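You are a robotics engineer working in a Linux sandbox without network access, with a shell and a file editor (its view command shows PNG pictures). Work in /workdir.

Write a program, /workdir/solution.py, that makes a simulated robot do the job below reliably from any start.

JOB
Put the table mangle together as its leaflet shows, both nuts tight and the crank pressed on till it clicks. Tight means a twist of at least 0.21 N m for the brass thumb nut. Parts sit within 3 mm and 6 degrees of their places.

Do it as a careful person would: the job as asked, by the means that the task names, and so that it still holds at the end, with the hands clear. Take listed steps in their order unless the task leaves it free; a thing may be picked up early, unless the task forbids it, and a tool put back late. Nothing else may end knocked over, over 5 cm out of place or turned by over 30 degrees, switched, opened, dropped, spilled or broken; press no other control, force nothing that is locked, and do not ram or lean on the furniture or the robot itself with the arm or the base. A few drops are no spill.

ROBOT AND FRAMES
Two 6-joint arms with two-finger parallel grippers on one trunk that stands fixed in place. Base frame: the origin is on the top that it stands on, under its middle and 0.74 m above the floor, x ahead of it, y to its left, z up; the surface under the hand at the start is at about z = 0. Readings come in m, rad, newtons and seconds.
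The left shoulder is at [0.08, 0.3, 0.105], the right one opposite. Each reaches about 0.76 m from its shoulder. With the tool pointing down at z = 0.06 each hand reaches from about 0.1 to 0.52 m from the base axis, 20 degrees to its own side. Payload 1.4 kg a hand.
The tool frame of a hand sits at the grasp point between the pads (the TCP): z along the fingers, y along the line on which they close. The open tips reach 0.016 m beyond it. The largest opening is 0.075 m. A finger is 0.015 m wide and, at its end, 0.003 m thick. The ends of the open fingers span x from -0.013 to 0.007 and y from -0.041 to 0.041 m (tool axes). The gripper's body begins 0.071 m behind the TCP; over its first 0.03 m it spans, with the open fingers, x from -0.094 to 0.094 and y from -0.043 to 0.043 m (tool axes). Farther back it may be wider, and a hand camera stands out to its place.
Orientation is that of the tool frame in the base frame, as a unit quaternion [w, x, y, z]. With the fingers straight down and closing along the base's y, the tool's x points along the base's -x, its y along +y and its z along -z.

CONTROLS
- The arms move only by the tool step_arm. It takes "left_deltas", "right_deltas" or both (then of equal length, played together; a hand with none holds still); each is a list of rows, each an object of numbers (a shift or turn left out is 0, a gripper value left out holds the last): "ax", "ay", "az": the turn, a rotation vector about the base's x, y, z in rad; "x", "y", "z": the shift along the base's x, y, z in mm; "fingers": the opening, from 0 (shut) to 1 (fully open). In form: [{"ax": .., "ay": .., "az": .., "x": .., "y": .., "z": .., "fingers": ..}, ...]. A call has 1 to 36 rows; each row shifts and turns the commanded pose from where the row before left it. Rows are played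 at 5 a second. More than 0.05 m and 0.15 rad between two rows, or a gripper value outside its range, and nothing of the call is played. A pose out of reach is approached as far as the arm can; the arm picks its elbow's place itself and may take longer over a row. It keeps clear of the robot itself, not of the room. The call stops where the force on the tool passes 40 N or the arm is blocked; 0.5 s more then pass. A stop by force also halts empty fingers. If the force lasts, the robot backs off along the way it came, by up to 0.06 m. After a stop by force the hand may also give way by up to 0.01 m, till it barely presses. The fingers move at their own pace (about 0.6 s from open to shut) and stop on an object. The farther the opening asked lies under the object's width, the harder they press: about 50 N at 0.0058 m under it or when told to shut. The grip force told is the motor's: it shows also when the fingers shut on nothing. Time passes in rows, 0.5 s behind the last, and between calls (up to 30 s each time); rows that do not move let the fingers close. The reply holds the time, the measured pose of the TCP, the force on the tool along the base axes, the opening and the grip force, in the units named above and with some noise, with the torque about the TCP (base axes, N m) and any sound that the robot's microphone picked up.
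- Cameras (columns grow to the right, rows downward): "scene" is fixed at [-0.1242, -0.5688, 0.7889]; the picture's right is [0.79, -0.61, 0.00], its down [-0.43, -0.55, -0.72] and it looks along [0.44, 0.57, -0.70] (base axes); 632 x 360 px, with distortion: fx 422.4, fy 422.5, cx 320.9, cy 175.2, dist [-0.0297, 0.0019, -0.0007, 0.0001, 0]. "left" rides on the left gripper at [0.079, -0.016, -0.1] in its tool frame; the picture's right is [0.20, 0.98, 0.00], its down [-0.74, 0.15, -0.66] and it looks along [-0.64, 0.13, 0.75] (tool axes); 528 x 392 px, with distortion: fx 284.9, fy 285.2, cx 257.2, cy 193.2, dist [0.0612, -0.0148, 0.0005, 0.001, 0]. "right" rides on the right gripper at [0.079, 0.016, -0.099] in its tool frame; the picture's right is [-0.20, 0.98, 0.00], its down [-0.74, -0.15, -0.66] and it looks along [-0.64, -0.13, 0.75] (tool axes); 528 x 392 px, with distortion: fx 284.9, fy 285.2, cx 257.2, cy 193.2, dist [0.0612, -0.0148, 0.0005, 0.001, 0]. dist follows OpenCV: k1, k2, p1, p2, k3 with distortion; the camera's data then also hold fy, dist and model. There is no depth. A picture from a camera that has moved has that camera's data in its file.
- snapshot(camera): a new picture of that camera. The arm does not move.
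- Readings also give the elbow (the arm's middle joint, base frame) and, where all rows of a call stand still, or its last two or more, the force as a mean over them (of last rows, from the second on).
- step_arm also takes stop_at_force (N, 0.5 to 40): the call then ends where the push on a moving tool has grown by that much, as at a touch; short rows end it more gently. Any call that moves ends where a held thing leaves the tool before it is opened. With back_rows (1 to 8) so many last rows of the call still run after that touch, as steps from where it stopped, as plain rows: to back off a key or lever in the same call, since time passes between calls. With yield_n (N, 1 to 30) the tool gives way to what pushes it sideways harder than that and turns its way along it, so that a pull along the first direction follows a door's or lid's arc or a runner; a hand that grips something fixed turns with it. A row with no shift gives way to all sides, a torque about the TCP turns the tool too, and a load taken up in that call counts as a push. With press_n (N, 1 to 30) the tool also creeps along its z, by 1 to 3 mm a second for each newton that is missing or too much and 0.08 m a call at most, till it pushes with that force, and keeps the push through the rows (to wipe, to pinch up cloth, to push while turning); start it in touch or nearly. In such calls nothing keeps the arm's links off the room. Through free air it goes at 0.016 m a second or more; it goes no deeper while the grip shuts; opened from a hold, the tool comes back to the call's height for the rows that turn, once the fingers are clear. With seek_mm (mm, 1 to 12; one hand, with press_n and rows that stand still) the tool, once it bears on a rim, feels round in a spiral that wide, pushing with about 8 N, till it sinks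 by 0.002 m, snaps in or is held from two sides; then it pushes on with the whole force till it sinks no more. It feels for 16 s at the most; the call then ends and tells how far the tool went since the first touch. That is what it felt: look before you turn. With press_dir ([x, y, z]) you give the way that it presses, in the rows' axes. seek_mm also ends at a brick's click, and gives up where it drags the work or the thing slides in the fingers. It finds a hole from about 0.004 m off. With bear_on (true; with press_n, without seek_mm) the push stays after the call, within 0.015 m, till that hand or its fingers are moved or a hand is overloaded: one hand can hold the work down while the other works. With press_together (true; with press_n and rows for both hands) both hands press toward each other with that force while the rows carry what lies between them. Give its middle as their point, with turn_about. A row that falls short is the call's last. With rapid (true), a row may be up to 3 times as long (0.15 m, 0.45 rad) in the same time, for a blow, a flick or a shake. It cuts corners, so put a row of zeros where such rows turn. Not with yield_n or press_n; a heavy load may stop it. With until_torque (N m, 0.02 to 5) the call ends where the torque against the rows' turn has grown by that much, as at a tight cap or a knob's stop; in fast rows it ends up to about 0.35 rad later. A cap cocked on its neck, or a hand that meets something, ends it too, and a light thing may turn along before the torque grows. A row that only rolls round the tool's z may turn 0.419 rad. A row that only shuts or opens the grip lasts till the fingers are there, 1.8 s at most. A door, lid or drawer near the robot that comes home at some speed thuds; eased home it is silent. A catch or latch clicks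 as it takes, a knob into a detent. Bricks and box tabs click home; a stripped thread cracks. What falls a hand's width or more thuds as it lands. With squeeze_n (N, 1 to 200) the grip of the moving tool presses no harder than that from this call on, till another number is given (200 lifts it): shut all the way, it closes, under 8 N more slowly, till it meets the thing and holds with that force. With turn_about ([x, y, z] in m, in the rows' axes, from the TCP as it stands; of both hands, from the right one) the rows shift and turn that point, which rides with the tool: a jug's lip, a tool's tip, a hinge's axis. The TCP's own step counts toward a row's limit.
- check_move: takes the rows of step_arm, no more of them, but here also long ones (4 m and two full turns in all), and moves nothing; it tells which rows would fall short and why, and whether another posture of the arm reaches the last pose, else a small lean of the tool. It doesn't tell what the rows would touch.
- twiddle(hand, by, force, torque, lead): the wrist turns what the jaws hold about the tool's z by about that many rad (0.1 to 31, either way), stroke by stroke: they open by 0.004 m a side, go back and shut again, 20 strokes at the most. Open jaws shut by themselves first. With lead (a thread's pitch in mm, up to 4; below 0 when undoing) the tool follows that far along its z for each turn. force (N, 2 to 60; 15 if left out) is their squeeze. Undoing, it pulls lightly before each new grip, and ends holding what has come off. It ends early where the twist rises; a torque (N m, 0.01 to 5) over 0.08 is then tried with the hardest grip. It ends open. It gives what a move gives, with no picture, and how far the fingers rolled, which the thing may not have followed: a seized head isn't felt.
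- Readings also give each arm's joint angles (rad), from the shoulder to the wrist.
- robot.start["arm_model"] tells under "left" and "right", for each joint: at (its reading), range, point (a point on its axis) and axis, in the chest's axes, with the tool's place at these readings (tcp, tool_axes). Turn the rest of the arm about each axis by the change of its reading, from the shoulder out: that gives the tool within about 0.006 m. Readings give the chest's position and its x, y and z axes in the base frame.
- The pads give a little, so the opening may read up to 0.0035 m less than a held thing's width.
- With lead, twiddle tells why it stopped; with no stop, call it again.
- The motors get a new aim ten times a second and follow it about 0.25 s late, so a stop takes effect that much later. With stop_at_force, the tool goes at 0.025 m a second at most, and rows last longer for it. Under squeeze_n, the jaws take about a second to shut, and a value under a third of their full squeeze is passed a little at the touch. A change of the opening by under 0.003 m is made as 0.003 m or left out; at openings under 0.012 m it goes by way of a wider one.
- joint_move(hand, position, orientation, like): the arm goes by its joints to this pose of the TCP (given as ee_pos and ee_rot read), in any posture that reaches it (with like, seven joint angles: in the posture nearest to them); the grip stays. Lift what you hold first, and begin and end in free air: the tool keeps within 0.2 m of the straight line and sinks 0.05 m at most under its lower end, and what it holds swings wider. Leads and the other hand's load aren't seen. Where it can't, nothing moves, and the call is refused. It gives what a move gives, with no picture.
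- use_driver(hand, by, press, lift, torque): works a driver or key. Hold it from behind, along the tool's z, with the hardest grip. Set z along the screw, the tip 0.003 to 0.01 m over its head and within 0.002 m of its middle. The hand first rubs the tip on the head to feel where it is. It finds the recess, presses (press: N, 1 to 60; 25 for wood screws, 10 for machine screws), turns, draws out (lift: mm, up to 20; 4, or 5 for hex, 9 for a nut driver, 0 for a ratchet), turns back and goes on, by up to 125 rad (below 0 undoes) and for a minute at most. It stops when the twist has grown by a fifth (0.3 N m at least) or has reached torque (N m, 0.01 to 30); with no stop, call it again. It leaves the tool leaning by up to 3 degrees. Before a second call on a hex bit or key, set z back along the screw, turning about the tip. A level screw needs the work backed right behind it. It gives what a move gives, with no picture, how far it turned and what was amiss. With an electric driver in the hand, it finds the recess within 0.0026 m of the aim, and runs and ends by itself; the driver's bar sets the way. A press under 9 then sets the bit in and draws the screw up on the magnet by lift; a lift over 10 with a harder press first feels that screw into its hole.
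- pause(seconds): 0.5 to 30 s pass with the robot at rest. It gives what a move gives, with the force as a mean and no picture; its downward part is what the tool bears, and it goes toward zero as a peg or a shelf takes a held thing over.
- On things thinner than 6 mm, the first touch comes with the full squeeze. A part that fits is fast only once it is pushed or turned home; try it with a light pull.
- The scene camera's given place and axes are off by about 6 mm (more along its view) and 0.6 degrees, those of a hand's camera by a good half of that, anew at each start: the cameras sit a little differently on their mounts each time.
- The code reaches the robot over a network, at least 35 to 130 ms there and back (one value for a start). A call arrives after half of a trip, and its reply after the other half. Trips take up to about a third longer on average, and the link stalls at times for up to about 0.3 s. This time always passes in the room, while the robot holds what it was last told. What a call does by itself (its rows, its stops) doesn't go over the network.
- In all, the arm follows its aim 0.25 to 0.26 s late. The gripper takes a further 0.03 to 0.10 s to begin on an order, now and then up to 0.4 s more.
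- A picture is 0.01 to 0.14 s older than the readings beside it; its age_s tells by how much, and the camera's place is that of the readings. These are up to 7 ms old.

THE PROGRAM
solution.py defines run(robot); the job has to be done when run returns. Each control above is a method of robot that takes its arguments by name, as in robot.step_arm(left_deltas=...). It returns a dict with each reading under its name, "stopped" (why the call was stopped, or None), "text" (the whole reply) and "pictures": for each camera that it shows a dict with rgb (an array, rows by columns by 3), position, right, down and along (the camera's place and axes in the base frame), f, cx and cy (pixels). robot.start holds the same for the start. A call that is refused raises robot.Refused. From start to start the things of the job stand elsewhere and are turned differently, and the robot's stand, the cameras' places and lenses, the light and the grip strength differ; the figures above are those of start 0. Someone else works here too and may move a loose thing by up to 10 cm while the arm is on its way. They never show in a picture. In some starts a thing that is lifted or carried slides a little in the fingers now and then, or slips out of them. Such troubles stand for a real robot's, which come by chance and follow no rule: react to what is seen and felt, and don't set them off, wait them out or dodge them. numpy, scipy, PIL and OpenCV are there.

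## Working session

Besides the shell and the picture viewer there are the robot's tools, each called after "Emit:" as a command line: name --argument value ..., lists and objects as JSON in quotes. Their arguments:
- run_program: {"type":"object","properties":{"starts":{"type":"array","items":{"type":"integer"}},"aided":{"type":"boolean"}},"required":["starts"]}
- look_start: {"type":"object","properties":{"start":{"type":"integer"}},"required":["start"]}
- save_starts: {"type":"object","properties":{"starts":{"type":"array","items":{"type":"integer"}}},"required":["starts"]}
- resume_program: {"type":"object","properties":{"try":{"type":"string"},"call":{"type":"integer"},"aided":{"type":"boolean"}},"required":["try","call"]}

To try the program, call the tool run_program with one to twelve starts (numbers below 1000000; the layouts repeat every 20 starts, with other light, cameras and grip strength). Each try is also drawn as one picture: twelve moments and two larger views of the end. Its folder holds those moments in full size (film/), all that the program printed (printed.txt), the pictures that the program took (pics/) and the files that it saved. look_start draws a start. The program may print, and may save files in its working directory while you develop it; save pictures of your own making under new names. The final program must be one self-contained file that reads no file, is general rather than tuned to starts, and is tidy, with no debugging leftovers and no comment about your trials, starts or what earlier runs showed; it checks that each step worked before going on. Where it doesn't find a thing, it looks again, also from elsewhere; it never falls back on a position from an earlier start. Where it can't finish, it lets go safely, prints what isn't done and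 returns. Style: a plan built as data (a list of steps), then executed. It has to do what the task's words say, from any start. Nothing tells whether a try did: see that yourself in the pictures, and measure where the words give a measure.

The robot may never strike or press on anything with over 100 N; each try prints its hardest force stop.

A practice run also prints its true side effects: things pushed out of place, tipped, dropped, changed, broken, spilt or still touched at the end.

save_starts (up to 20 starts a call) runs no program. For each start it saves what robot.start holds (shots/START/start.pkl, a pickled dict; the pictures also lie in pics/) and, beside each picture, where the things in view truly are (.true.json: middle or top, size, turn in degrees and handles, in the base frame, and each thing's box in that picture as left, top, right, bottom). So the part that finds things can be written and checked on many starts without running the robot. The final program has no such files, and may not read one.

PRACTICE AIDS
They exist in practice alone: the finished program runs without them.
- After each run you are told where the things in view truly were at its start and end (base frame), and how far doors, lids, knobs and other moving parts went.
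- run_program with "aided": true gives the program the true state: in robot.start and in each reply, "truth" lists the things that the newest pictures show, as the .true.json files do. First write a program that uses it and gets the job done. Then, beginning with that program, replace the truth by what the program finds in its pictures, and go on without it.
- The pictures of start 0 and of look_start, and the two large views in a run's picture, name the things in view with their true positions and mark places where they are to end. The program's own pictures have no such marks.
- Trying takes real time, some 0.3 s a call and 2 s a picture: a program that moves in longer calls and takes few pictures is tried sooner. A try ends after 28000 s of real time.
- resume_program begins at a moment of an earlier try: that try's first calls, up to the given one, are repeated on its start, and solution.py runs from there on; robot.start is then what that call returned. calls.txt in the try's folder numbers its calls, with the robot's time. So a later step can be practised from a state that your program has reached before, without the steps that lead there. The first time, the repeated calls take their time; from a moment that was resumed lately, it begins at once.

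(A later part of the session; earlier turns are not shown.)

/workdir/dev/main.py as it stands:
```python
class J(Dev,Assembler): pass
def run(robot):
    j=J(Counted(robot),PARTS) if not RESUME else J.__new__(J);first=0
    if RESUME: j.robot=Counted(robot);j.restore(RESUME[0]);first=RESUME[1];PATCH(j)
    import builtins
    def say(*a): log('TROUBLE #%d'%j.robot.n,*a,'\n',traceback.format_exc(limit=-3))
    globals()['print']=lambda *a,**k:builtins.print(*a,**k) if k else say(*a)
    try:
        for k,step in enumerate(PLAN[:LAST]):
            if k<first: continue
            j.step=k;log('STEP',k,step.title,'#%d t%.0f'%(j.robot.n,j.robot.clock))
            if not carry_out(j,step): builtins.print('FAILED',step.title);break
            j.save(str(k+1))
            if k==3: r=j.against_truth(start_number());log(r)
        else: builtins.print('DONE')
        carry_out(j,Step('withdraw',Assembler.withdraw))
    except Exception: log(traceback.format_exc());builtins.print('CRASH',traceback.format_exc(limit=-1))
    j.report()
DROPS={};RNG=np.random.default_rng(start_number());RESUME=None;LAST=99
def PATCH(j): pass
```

```bash
cd /workdir; ls; wc -l src/*; cat dev/tr.sh; cat dev/mk.sh; cat dev/final.py
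```

```text
__pycache__
dev
pics
runs
shots
solution.py
src
start0
v
   298 src/10_geometry.py
    89 src/20_models.py
   260 src/30_vision.py
    57 src/35_table.py
   116 src/40_arm.py
   228 src/50_belief.py
   171 src/60_planning.py
   296 src/65_grasping.py
   238 src/70_robot.py
   417 src/75_finding.py
   457 src/80_handling.py
   158 src/85_fastening.py
    66 src/90_plan.py
  2851 total
#!/bin/bash
# tr.sh RUN STEP [n]: the story of one step
awk -v a="STEP $2 " '/^STEP/{on=index($0,a)==1} on' /workdir/runs/$1/log.txt | grep -E "^TROUBLE|PLAN|AGREED|INJECTED|NUDGE|PUT|left the tool'" | sed -E 's/fit the [a-z ]*: //; s/ +/ /g; s/; the commanded.*//' | cut -c1-125 | head -${3:-30}
#!/bin/bash
# mk.sh 'python overrides' : build solution.py from the modules + harness + dev/main.py
cd /workdir; (cat src/[0-9]*.py dev/harness.py dev/main.py; echo "$1") > solution.py; python3 -m py_compile solution.py
# builds the self-contained solution.py: the modules without the development hooks
import glob,re,sys
s=''.join(open(f).read() for f in sorted(glob.glob('/workdir/src/[0-9]*.py')))
s=re.sub(r'(?m)^ *(for [^\n]*: )?self\.(note|noted|planned|save_rel|strayed|matched|tried)\(.*\n','',s)
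out=sys.argv[1] if sys.argv[1:] else '/workdir/solution.py'
open(out,'w').write(s);compile(s,out,'exec');print(len(s.split('\n')),'lines')
```

```bash
cd /workdir; cat src/75_finding.py; cat src/35_table.py
```

```text
# ----------------------------------------------------------------------------
# Finding parts
# ----------------------------------------------------------------------------

UNKNOWN = 0.3
LEVELS = (PILLAR_TOP + 10, SHELF_TOP + 8, BASE_TOP, 6.0)
LOOKALIKES = {BEARINGS: NUTS, NUTS: BEARINGS, WOOD_ROLLERS: BOARDS, BOARDS: WOOD_ROLLERS}
CONVINCING, LESS_CLEAR = 0.9, {FRAMES: 0.7, RUBBER_ROLLERS: 0.72, CRANKS: 0.75}
Sighting = namedtuple("Sighting", "worth kind pose")
Picture = namedtuple("Picture", "shot camera others")


def leaflet_zone(frame):
    """The space behind and to the left of the frame where the leaflet leans on its stand."""
    outline = ((85, 0), (175, 300), (400, 0), (400, 300))
    return Hull([(frame[0, 3] + x, frame[1, 3] + y, z) for x, z in outline for y in (200, 750)], "")


def within_reach(points):
    spans = [np.linalg.norm(points[..., :2] - arm_base(hand)[:2, 3], axis=-1) for hand in SIDE]
    nearest = np.minimum(*spans)
    return (nearest > 55) & (nearest < 620) & (points[..., 0] > 15) & (points[..., 0] < 620)


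@lru_cache(maxsize=None)
def probes(kind, rest):
    """Points on a lying part that show its colour, and points in the air just round it."""
    solid, pose, generator = kind.solid, kind.rests[rest], np.random.default_rng(0)
    coloured = [piece.distance(solid.surface) for piece in solid.pieces if piece.colour not in ("steel", "hole", "handle")]
    inside = generator.choice(solid.surface[np.min(coloured, 0) < 0.1], 90)
    gap = np.clip(0.12 * kind.size, 5, 14)
    cloud = generator.uniform(solid.corners.min(0) - 2 * gap, solid.corners.max(0) + 2 * gap, (20000, 3))
    halo = cloud[(np.abs(solid.distance(cloud) - gap) < 0.3 * gap) & (apply(pose, cloud)[:, 2] > 0)]
    return apply(pose, inside), apply(pose, generator.choice(halo, 130))


def match_colour(picture, evidence, kind, rest, seeds):
    """The pose near some seeds in which a lying part best fills a patch of colour; also how full and how clearly."""
    generator, (inside, halo) = np.random.default_rng(0), probes(kind, rest)
    x, y, z = np.vstack([inside, halo]).T
    scatter = np.array([0.12 * kind.size, 0.12 * kind.size, 0, 0.3])
    places = np.c_[generator.choice(seeds, 600), generator.uniform(-math.pi, math.pi, 600)]
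    places += scatter * generator.normal(size=places.shape)
    for _ in range(6):
        cos, sin = np.cos(places[:, 3:]), np.sin(places[:, 3:])
        points = places[:, None, :3] + np.stack([cos * x - sin * y, sin * x + cos * y, 0 * cos + z], -1)
        values = sample(evidence, picture.shot.project(apply(inverse(picture.camera), points)))
        full = values[:, :len(inside)].mean(1)
        contrast = full - values[:, len(inside):].mean(1)
        order = np.argsort(-contrast - 0.3 * full)[:12]
        best, scatter = places[order], 0.6 * scatter
        places = np.vstack([best, np.repeat(best, 15, 0) + scatter * generator.normal(size=(180, 4))])
    return shift(*best[0, :3]) @ turn(Z, best[0, 3]) @ kind.rests[rest], full[order[0]], contrast[order[0]]


def match_edges(picture, kind, rest, point):
    """The two unlike poses round a point in which a lying part's edges best go with the picture's grain."""
    shot, back, matches = picture.shot, inverse(picture.camera), []
    steps = np.arange(-20, 20, 1.2 * np.linalg.norm(apply(back, point)) / shot.focal[0])
    moves = np.stack(np.meshgrid(steps, steps, [0]), -1).reshape(-1, 3)
    for angle in kind.headings(kind.rests[rest], 10):
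        pose = shift(*point) @ turn(Z, angle) @ kind.rests[rest]
        edges = visible_edges(shot, kind.solid, back @ pose, most=60)
        if len(edges.points) > FEW_EDGES:
            x, y = edges.normals.T
            grain = sample(shot.grain, shot.project(apply(back @ pose, edges.points) + (moves @ back[:3, :3].T)[:, None]))
            scores = (grain * np.c_[x * x - y * y, 2 * x * y]).sum(2).mean(1)
            matches.append((scores.max(), shift(*moves[scores.argmax()]) @ pose))
    poses = [pose for score, pose in sorted(matches, key=lambda match: -match[0]) if score > 0.17]
    return poses[:1] + [pose for pose in poses if apart(pose, kind.nearest(poses[0], pose))[1] > 25 * DEG][:1]


def slant(kind):
    """The covariance, round a level pose, of a part that may lean on something."""
    return Part(kind).wobble(np.r_[3, 3, 3, 1.2 / np.sqrt(kind.solid.spans)])


def credit(picture, kind, pose, fit):
    """The share of a part's edges that a fit has found, lessened where little of the part shows."""
    seen = apply(inverse(picture.camera) @ pose, kind.load)
    shown = (picture.shot.shows(seen) & unblocked(picture.others, seen)).mean()
    share = fit.weakest + 0.05 if kind.size < 50 else fit.support
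    return share * min(1.0, fit.count / (25 + kind.size / 3), shown / (0.8 if kind.size < 250 else 0.6))


def try_level(picture, kind, pose):
    """Fit a lying part to the edges near a guess; returns the share of its edges found and the better pose."""
    (shot, camera, others), middle = picture, shift(*apply(pose, kind.middle))
    tilt, rise = (2.5, 7) if kind is FRAMES else (0.7, min(2.5, kind.size / 60))
    sigma = sigmas((2 + kind.size / 40, 2 + kind.size / 40, rise), (tilt, tilt, 2 + 200 / kind.size))

    def moved(values):
        return middle @ motion(values) @ inverse(middle) @ pose

    fit = fit_edges(shot, lambda v: [(kind.solid, inverse(camera) @ moved(v))], np.diag(sigma ** 2), others)
    ray = middle[:3, 3] + fit.values[:3] - camera[:3, 3]
    better = moved(np.r_[fit.values[:3] - ray * fit.values[2] / min(ray[2], -60), 0, 0, fit.values[5]])
    return credit(picture, kind, better, fit), better


def try_leaning(picture, kind, pose):
    """The same for a part that may lean on something."""
    fit = best_fit(picture.shot, kind.solid, inverse(picture.camera) @ pose, slant(kind), picture.others, 0.65)
    better = pose @ motion(fit.values)
    return credit(picture, kind, better, fit), better


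def try_both_ways(attempt, picture, kind, pose):
    """The same for a part that may also lie the other way round; in doubt it faces as it is to be fitted."""
    support, better = attempt(picture, kind, pose)
    pivot = shift(*(kind.solid.pieces[0].corners.mean(0) if kind in ROLLERS else kind.middle))
    twin = better @ pivot @ turn(pose[2, :3], math.pi) @ inverse(pivot)
    if apart(kind.nearest(twin, better), better)[1] < 0.3:
        return support, better
    return max([attempt(picture, kind, each) for each in (better, twin)], key=lambda tried: tried[0] + 0.02 * tried[1][0, 0])


def try_all_round(pictures, kind, pose):
    """The same for several pictures, which correct the pose one after the other."""
    noise = Part(kind).wobble(sigmas(1.2, 0.6))
    doubt, credits = 0.2 * slant(kind) + 3 * noise, []
    for picture in pictures * 2:
        seen = inverse(picture.camera) @ pose
        fit = fit_edges(picture.shot, lambda v: [(kind.solid, seen @ motion(v))], doubt + noise, picture.others)
        pose, doubt = pose @ motion(fit.values), np.linalg.inv(np.linalg.inv(doubt + noise) + 0.1 * fit.information)
        credits.append(credit(picture, kind, pose, fit))
    return np.mean(credits[len(pictures):]), pose


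class Finder(Station):
    """Looks the table over for parts whose places are not known."""

    def __init__(self, robot, kinds):
        super().__init__(robot, kinds)
        self.ground = Ground(Shot(robot.start["pictures"]["scene"], 1.0))
        self.rest = Body("roller rest", REST, np.eye(4))
        self.finds, self.mirages, self.unseen = {}, [], np.ones(Ground.cells.shape[:2])
        self.leads = {part.kind: 0 * self.unseen for part in (self.frame, *self.parts)}

    def lead(self, kind, point, scatter, weight):
        """Note a reason to look for a kind of part round a point."""
        self.leads[kind] = np.maximum(self.leads.get(kind, 0), weight * nearness(point, scatter))

    def miss(self, part):
        """A part is not where it was thought to be, though probably not far from there."""
        self.things = [thing for thing in self.things if thing is not part]
        self.unseen = np.maximum(self.unseen, nearness(part.middle, 90).clip(0.1))
        self.lead(part.kind, part.middle, 70, 6)
        part.in_the_open, part.upset = False, True

    def evidence(self, shot, colour, known):
        """How much each pixel speaks for a new thing of a colour, given the colours of the known things in view."""
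        masked = (known != "") & ~np.isin(known, list({"green", "wood"} - {colour}))
        masked = cv2.dilate(cv2.resize(masked.astype(np.uint8), shot.size, interpolation=cv2.INTER_NEAREST), np.ones((7, 7)))
        return np.where((masked > 0) | (shot.margin < 3), np.float32(UNKNOWN), shot.mask(colour))

    def floor_under(self, kind, eye, ray):
        """The height of what a part that shows along a ray would lie on."""
        for level in LEVELS if kind.size < 100 else ():
            point = eye + ray * (level + kind.size / 3 - eye[2]) / ray[2]
            below = np.array([*point[:2], level - 0.3])
            if level < eye[2] and any(thing.solid.distance(apply(inverse(thing.placed()), below)) < 0 for thing in self.things):
                return level
        if kind in ROLLERS and self.rest not in self.things:
            return CRADLE_Z - 22
        return 0.0 if kind is FRAMES else 2.0

    def patches(self, picture, evidence, kind, near):
        """For each patch of colour that suits a kind of part in size: where its pixels would lie on the table."""
        solid = cv2.morphologyEx((evidence > 0.5).astype(np.uint8), cv2.MORPH_OPEN, np.ones((3, 3)))
        count, labels = cv2.connectedComponents(cv2.dilate(solid, np.ones((3, 3))))
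        (shot, camera, _), extents = picture, np.sort(kind.solid.extents)
        eye, height = camera[:3, 3], 22 if kind is BLOCKS else min(extents[0] / 2, 22)
        for label in range(1, count):
            pixels = np.argwhere((labels == label) & (solid > 0))[:, ::-1]
            rays = shot.rays(pixels[::len(pixels) // 200 + 1]) @ camera[:3, :3].T
            rays = rays[rays[:, 2] < -0.3]
            if not len(rays):
                continue
            floor = self.floor_under(kind, eye, rays.mean(0))
            seeds = eye + rays * (floor + height - eye[2]) / rays[:, 2:]
            seeds[:, 2] = floor
            seeds = seeds[near(seeds) & (self.zones[0].distance(seeds + 20 * Z) > -10)]
            distance = np.linalg.norm(seeds.mean(0) - eye) if len(seeds) else np.inf
            share = len(pixels) * (distance / shot.focal[0]) ** 2 / (extents[1] * extents[2])
            if distance < 800 and kind.colour in ("metal", "red") and 0.2 < share < 3:
                self.lead(kind, seeds.mean(0), 35, 12)
            if distance < (520 if kind.size < 100 else 800) and 0.08 < share < 8:
                yield seeds

    def guesses(self, picture, evidence, kind, seeds, upset):
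        """Poses in which a kind of part would explain a patch, each with a bonus; only an upset part lies anyhow."""
        rests = range(len(kind.rests) if upset or kind is CRANKS else 1)
        if kind is BLOCKS:
            for rest in rests:
                yield from [(pose, 0.24 if rest else 0.36) for pose in match_edges(picture, kind, rest, seeds.mean(0))]
            return
        matches = [match_colour(picture, evidence, kind, rest, seeds) for rest in rests]
        for rest, (pose, full, contrast) in enumerate(matches):
            self.matched(kind, rest, pose, full, contrast)
            if full > 0.5 and contrast > max(0.15, 0.7 * max(match[2] for match in matches)):
                point = (pose @ inverse(kind.rests[rest]))[:3, 3]
                for guess in [pose, *(match_edges(picture, kind, rest, point) if kind is BEARINGS else ())]:
                    yield guess, 0.5 * contrast + 0.06 * (rest == 0)

    def cradles(self):
        """The poses that a roller can have on the rest."""
        return [self.rest.placed() @ shift(side * CRADLE_X, 0, CRADLE_Z) for side in BOTH if self.rest in self.things]

    def clashes(self, kind, pose):
        """Would a part in this pose lie within the table or a known thing?"""
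        points = apply(pose, kind.load)
        depths = [thing.solid.distance(apply(inverse(thing.placed()), points)) for thing in self.things if thing is not self.rest]
        return any((depth < 0).mean() > 0.2 for depth in (points[:, 2] + 3, *depths))

    def refuted(self, kind, pose):
        """Has a closer look failed to show such a part here?"""
        return any(other is kind and np.linalg.norm(apply(pose, kind.middle) - point) < 15 for other, point in self.mirages)

    def picture(self, arm, shot, without=None):
        return Picture(shot, arm.camera.placed(), self.in_sight(arm, without))

    def candidates(self, picture, kind, near, expected=(), upset=False):
        """The poses that a picture allows for a kind of part, rated."""
        shot, _, others = picture
        grid = np.stack(np.meshgrid(np.arange(2, shot.size[0], 4), np.arange(2, shot.size[1], 4)), -1)
        known = cast_all(others, shot.rays(grid.reshape(-1, 2)))[1].reshape(grid.shape[:2])
        evidence = self.evidence(shot, kind.colour, known)
        guesses = [guess for seeds in self.patches(picture, evidence, kind, near)
                   for guess in self.guesses(picture, evidence, kind, seeds, upset)]
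        guesses += [(pose, 0.42) for pose in self.cradles() if kind in ROLLERS and near(pose[:3, 3])]
        for pose, bonus in guesses + [(pose, 0.43 if kind.size < 100 else 0.49) for pose in expected]:
            for attempt in (try_level, try_leaning) if not self.clashes(kind, pose) else ():
                support, better = try_both_ways(attempt, picture, kind, pose)
                self.tried(kind, better, support, bonus)
                if support > FRAME_FIT:
                    yield Sighting(support + bonus + 0.08 * upset - 0.15 * self.refuted(kind, better), kind, better)
                if not upset or bonus < 0.15 or (kind is BLOCKS and support < 0.3):
                    break

    def sightings(self, picture, parts, near=within_reach, expected=()):
        """The poses in which a picture shows some parts, best first; a part that looks alike may win instead."""
        kinds, found = [part.kind for part in parts], []
        for kind in dict.fromkeys([*kinds, *(LOOKALIKES.get(kind, kind) for kind in kinds)]):
            upset = any(part.upset for part in parts if part.kind is kind)
            for sighting in self.candidates(picture, kind, near, expected if kind in kinds else (), upset):
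                if sighting.worth > LESS_CLEAR.get(kind, CONVINCING):
                    found.append(sighting)
                elif sighting.worth > 0.72 and not self.refuted(kind, sighting.pose):
                    self.lead(kind, apply(sighting.pose, kind.middle), 35, 12)
        chosen = []
        for sighting in sorted(found, key=lambda sighting: -sighting.worth):
            points = apply(sighting.pose, sighting.kind.load)
            gaps = [other.kind.solid.distance(apply(inverse(other.pose), points)) for other in chosen]
            if all(gap.min() > -1.5 and (gap < 0.7).mean() < 0.3 for gap in gaps):
                chosen.append(sighting)
        return [sighting for sighting in chosen if sighting.kind in kinds]

    def agreed_poses(self, pictures, part, near):
        """The pose of an upset part that several pictures agree on best, if there is one."""
        kind, tried = part.kind, []
        for picture in pictures:
            found = sorted(self.candidates(picture, kind, near, [part.placed()], True), key=lambda sighting: -sighting.worth)
            tried += [try_all_round(pictures, kind, sighting.pose) for sighting in found[:5]]
        for support, pose in tried: self.tried(kind, pose, support, -1)
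        tried.sort(key=lambda each: -each[0])
        return [pose for support, pose in tried if support > FRAME_FIT and not self.clashes(kind, pose)][:1]

    def find_rest(self, arm, shot):
        """Make out the rest under the rubber roller, with the wooden one beside it."""
        for roller in [thing.placed() for thing in self.things if thing.solid is RUBBER_ROLLER]:
            guesses = [shift(*roller[:2, 3]) @ turn(Z, heading(roller) + angle) @ shift(-CRADLE_X) for angle in (0, math.pi)]
            support, pose = max((try_level(self.picture(arm, shot), LADEN_RESTS, guess) for guess in guesses),
                                key=lambda tried: tried[0])
            self.tried(LADEN_RESTS, pose, support, 0)
            if support > REST_FIT:
                self.rest.local = pose
                self.things.append(self.rest)

    def adopt(self, arm, shot, part, pose):
        """Take a sighting for a part, if measuring it bears that out."""
        sigma = sigmas((15, 15, 0.05), (0.02, 0.02, 4)) if part is self.frame else sigmas((3, 3, 2.2), (0.4, 0.4, 3))
        self.suppose(part, None, pose, sigma)
        self.belief.widen(part, 0.02 * part.upset * slant(part.kind))
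        if self.measure(arm, shot, part):
            self.things.append(part)
            self.finds[part] = part.middle
            self.belief.widen(part, 0.04 * part.straying())

    def chances(self, parts):
        """Where some missing parts may yet be: on what is not bare table, by leads and near parts of their size."""
        if self.frame in parts:
            return self.unseen * nearness(400 * X, 170)
        weights = np.where(self.ground.bare, 0.12, 1.0) * nearness(self.frame.middle, 380)
        for thing in self.things:
            weights[thing.solid.distance(apply(inverse(thing.placed()), Ground.cells)) < 25] *= 0.2
        for small in {part.kind.size < 100 for part in parts}:
            company = [nearness(point, 120) for part, point in self.finds.items() if (part.kind.size < 100) == small]
            weights += 1.5 * np.max([0 * weights, *company], 0) * np.where(self.ground.bare, 0.3, 1.0)
        return self.unseen * (weights + sum(self.leads[kind] for kind in {part.kind for part in parts}))

    def scan(self, weights, reach):
        """Take a camera to where it sees the most of the weighted cells, and note them as seen; returns its arm."""
        cells = Ground.cells.reshape(-1, 3) + 10 * Z
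        points = DICE.choice(cells, 300, p=weights.ravel() / weights.sum())
        spans = cdist(points, points)
        heavy = (spans < 0.25 * reach).sum(1).argmax()
        arm = self.nearer_arm(points[heavy] + DICE.normal(0, 130, 3))
        targets = [points[heavy], *DICE.choice(points[spans[heavy] < 0.4 * reach], 4)]
        joints = np.vstack([viewpoints(arm, target, (0.6 * reach, 0.8 * reach)) for target in targets])

        def quality(rays):
            distance = np.linalg.norm(rays, axis=-1)
            return np.clip((rays[..., 2] / distance - 0.4) / 0.3, 0, 1) / (1 + (distance / reach) ** 6)

        def worth(_, eyes, shown):
            return 12 * (shown * quality(eyes[:, None] - points)).mean(1)

        self.park(self.other(arm))
        self.take_view(arm, DICE.permutation(joints)[:1500], points, worth, self.things)
        camera = arm.camera.placed()
        seen = apply(inverse(camera), cells)
        shown = unhidden(arm.name, seen) & unblocked(self.in_sight(arm), seen)
        spared = np.where(np.linalg.norm(cells - points[heavy], axis=1) < 0.25 * reach, 0.8, 1.0)
        self.unseen *= (spared * (1 - 0.8 * shown * quality(camera[:3, 3] - cells))).reshape(weights.shape)
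        return arm

    def nearer_arm(self, point):
        return self.arms["left" if point[1] > 0 else "right"]

    def search(self, parts, views, reach=420.0):
        """Look from one place after another till the parts are found; tells whether all of them were."""
        for _ in range(views):
            weights = self.chances([part for part in parts if part not in self.things])
            arm = self.scan(weights * within_reach(Ground.cells) * (self.zones[0].distance(Ground.cells) > 0), reach)
            shot = self.snapshot(arm)
            if self.frame in self.things:
                self.measure(arm, shot, self.frame)
            for first in (True, False):
                missing = [part for part in parts if part not in self.things and (part.kind is RUBBER_ROLLERS) == first]
                for sighting in self.sightings(self.picture(arm, shot), missing) if missing else ():
                    for part in [part for part in missing if part.kind is sighting.kind and part not in self.things][:1]:
                        self.adopt(arm, shot, part, sighting.pose)
                if first and self.rest not in self.things:
                    self.find_rest(arm, shot)
            if all(part in self.things for part in parts):
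                return True
        return False

    def fold_arms(self):
        """Raise the hands up and back from wherever they are; find how the cameras sit and where the laundry lies."""
        for arm in self.arms.values():
            if arm.placed()[2, 3] < STUD_TOP + 60:
                lifts = arm.joints + np.array([(0, -0.2, -0.1, 0, 0, 0), (0, -0.45, -0.1, -0.1, 0, 0)])
                self.play(arm, joint_path(arm, arm.joints, [*lifts, PARKED[arm.name]]))
            self.calibrate_camera(arm)
        replies = (self.robot.start, self.robot.snapshot(camera="scene"))
        self.soft_zones = [laundry_zone([Shot(reply["pictures"]["scene"], 1.0) for reply in replies])]

    def find_frame(self):
        """Look for the frame from high above the near part of the table."""
        self.zones = [box((500, 900), (-900, 900), (0, 400), ""), box((220, 900), (-900, 900), (60, STUD_TOP + 20), "")]
        if not self.search([self.frame], 14, reach=600):
            raise Trouble("the frame is not to be seen")
        if math.cos(heading(self.frame.local)) < 0:
            self.suppose(self.frame, None, self.frame.local @ turn(Z, math.pi), sigmas((10, 10, 0.05), (0.02, 0.02, 2)))
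        self.zones, self.finds, self.unseen = [leaflet_zone(self.frame.local)], {}, np.ones_like(self.unseen)

    def survey(self):
        self.search(self.parts, 16)

    def close_look(self, part, taken):
        """A picture of a part from above, in a posture unlike those taken before; also the arm that took it."""
        nearer = self.nearer_arm(part.middle)
        for arm in (nearer, self.other(nearer)):
            self.park(self.other(arm))
            if self.view(arm, part, taken[arm.name], overhead=True):
                break
        taken[arm.name].append(arm.joints)
        shot = self.snapshot(arm)
        self.measure(arm, shot, self.frame)
        return self.picture(arm, shot, part), arm

    def locate(self, part):
        """Make sure from close by where and how a loose part lies, and search for it if it is gone."""
        taken = {hand: [] for hand in SIDE}

        def near(points):
            return np.linalg.norm(points - middle, axis=-1) < (30 + part.kind.size / 2 if part.upset else 150)

        for _ in range(5):
            sought = part not in self.things
            if sought and not self.search([part], 14 if part.upset else 8):
                part.upset = True
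                break
            middle = part.middle
            pictures, arms = zip(*[self.close_look(part, taken) for _ in range(3 if part.upset else 1)])
            self.things.remove(part)
            if part.upset:
                poses = self.agreed_poses(pictures, part, near)
            else:
                poses = [sighting.pose for sighting in self.sightings(pictures[0], [part], near, [part.placed()])]
            if poses:
                self.adopt(arms[-1], pictures[-1].shot, part, poses[0])
            if part not in self.things:
                self.mirages.append((part.kind, middle))
                self.finds.pop(part, None)
                if not sought:
                    self.miss(part)
            elif np.linalg.norm(part.middle - middle) < 20:
                return
            else:
                part.in_the_open = False
        del self.mirages[:-4]
        raise Trouble(f"the {part.name} is not to be found")


# ----------------------------------------------------------------------------
# The table top as a map
# ----------------------------------------------------------------------------

CELL = 10.0
HEAP = Hull([turn(Z, angle)[:3, :3] @ (radius, 0, z) for radius, z in ((90, 0), (70, 55), (35, 115))
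             for angle in np.arange(0, 360, 30) * DEG], "")


class Ground:
    """Which cells of the table show its bare top in a picture of the whole scene."""

    xs, ys = np.arange(20, 621, CELL), np.arange(-640, 801, CELL)
    cells = np.stack(np.meshgrid(xs, ys, [0.0], indexing="ij"), -1)[:, :, 0]

    def __init__(self, shot):
        seen = apply(inverse(shot.read), self.cells)
        shown = shot.shows(seen)
        colours = np.log(sample(cv2.GaussianBlur(shot.rgb, (0, 0), 0.8), shot.project(seen)) + 8)
        level = colours.mean(-1)
        features = np.dstack([(colours - level[..., None]) / 0.06, level / 0.4])
        some = features[shown][::7]
        usual = some[(cdist(some, some) < 0.7).sum(1).argmax()]
        self.bare = shown & (np.linalg.norm(features - usual, axis=2) < 1.3)
        self.room = CELL * cv2.distanceTransform(np.pad(self.bare, 1).astype(np.uint8), cv2.DIST_L2, 5)[1:-1, 1:-1]

    def flat_at(self, points):
        rows, columns = (np.clip(np.round((points[..., k] - line[0]) / CELL).astype(int), 0, len(line) - 1)
                         for k, line in enumerate((self.xs, self.ys)))
        return self.room[rows, columns] > 20

    def spots(self):
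        """Points well inside the bare parts, some way apart."""
        order = np.argsort(-np.minimum(self.room, 60), axis=None, kind="stable")[:(self.room > 38).sum()]
        spots = [np.full(3, np.inf)]
        for point in self.cells.reshape(-1, 3)[order]:
            if 110 < point[0] < 540 and cdist([point], spots).min() > 55:
                spots.append(point)
        return np.array(spots)[1:]


def laundry_zone(shots):
    """The space that the heap of yellow laundry takes up, from pictures of the whole scene."""
    cells, skirt = Ground.cells.reshape(-1, 3), np.random.default_rng(0).uniform((-80, -80, 5), (80, 80, 45), (150, 3))
    scores = np.zeros(len(cells))
    for shot in shots:
        seen = apply(inverse(shot.read), cells[:, None] + skirt[HEAP.distance(skirt) < 0])
        scores += np.where(shot.shows(seen, 1), sample(shot.mask("yellow"), shot.project(seen)), 0.1).mean(1)
    near = np.linalg.norm(cells - cells[scores.argmax()], axis=1) < 120
    return HEAP.moved(shift(*cells[near & (scores >= 0.85 * scores.max())].mean(0)))


def nearness(point, scatter):
    """Weights for the cells that fall off with the distance from a point."""
    return np.exp(-0.5 * ((Ground.cells[..., :2] - point[:2]) ** 2).sum(-1) / scatter ** 2)
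```

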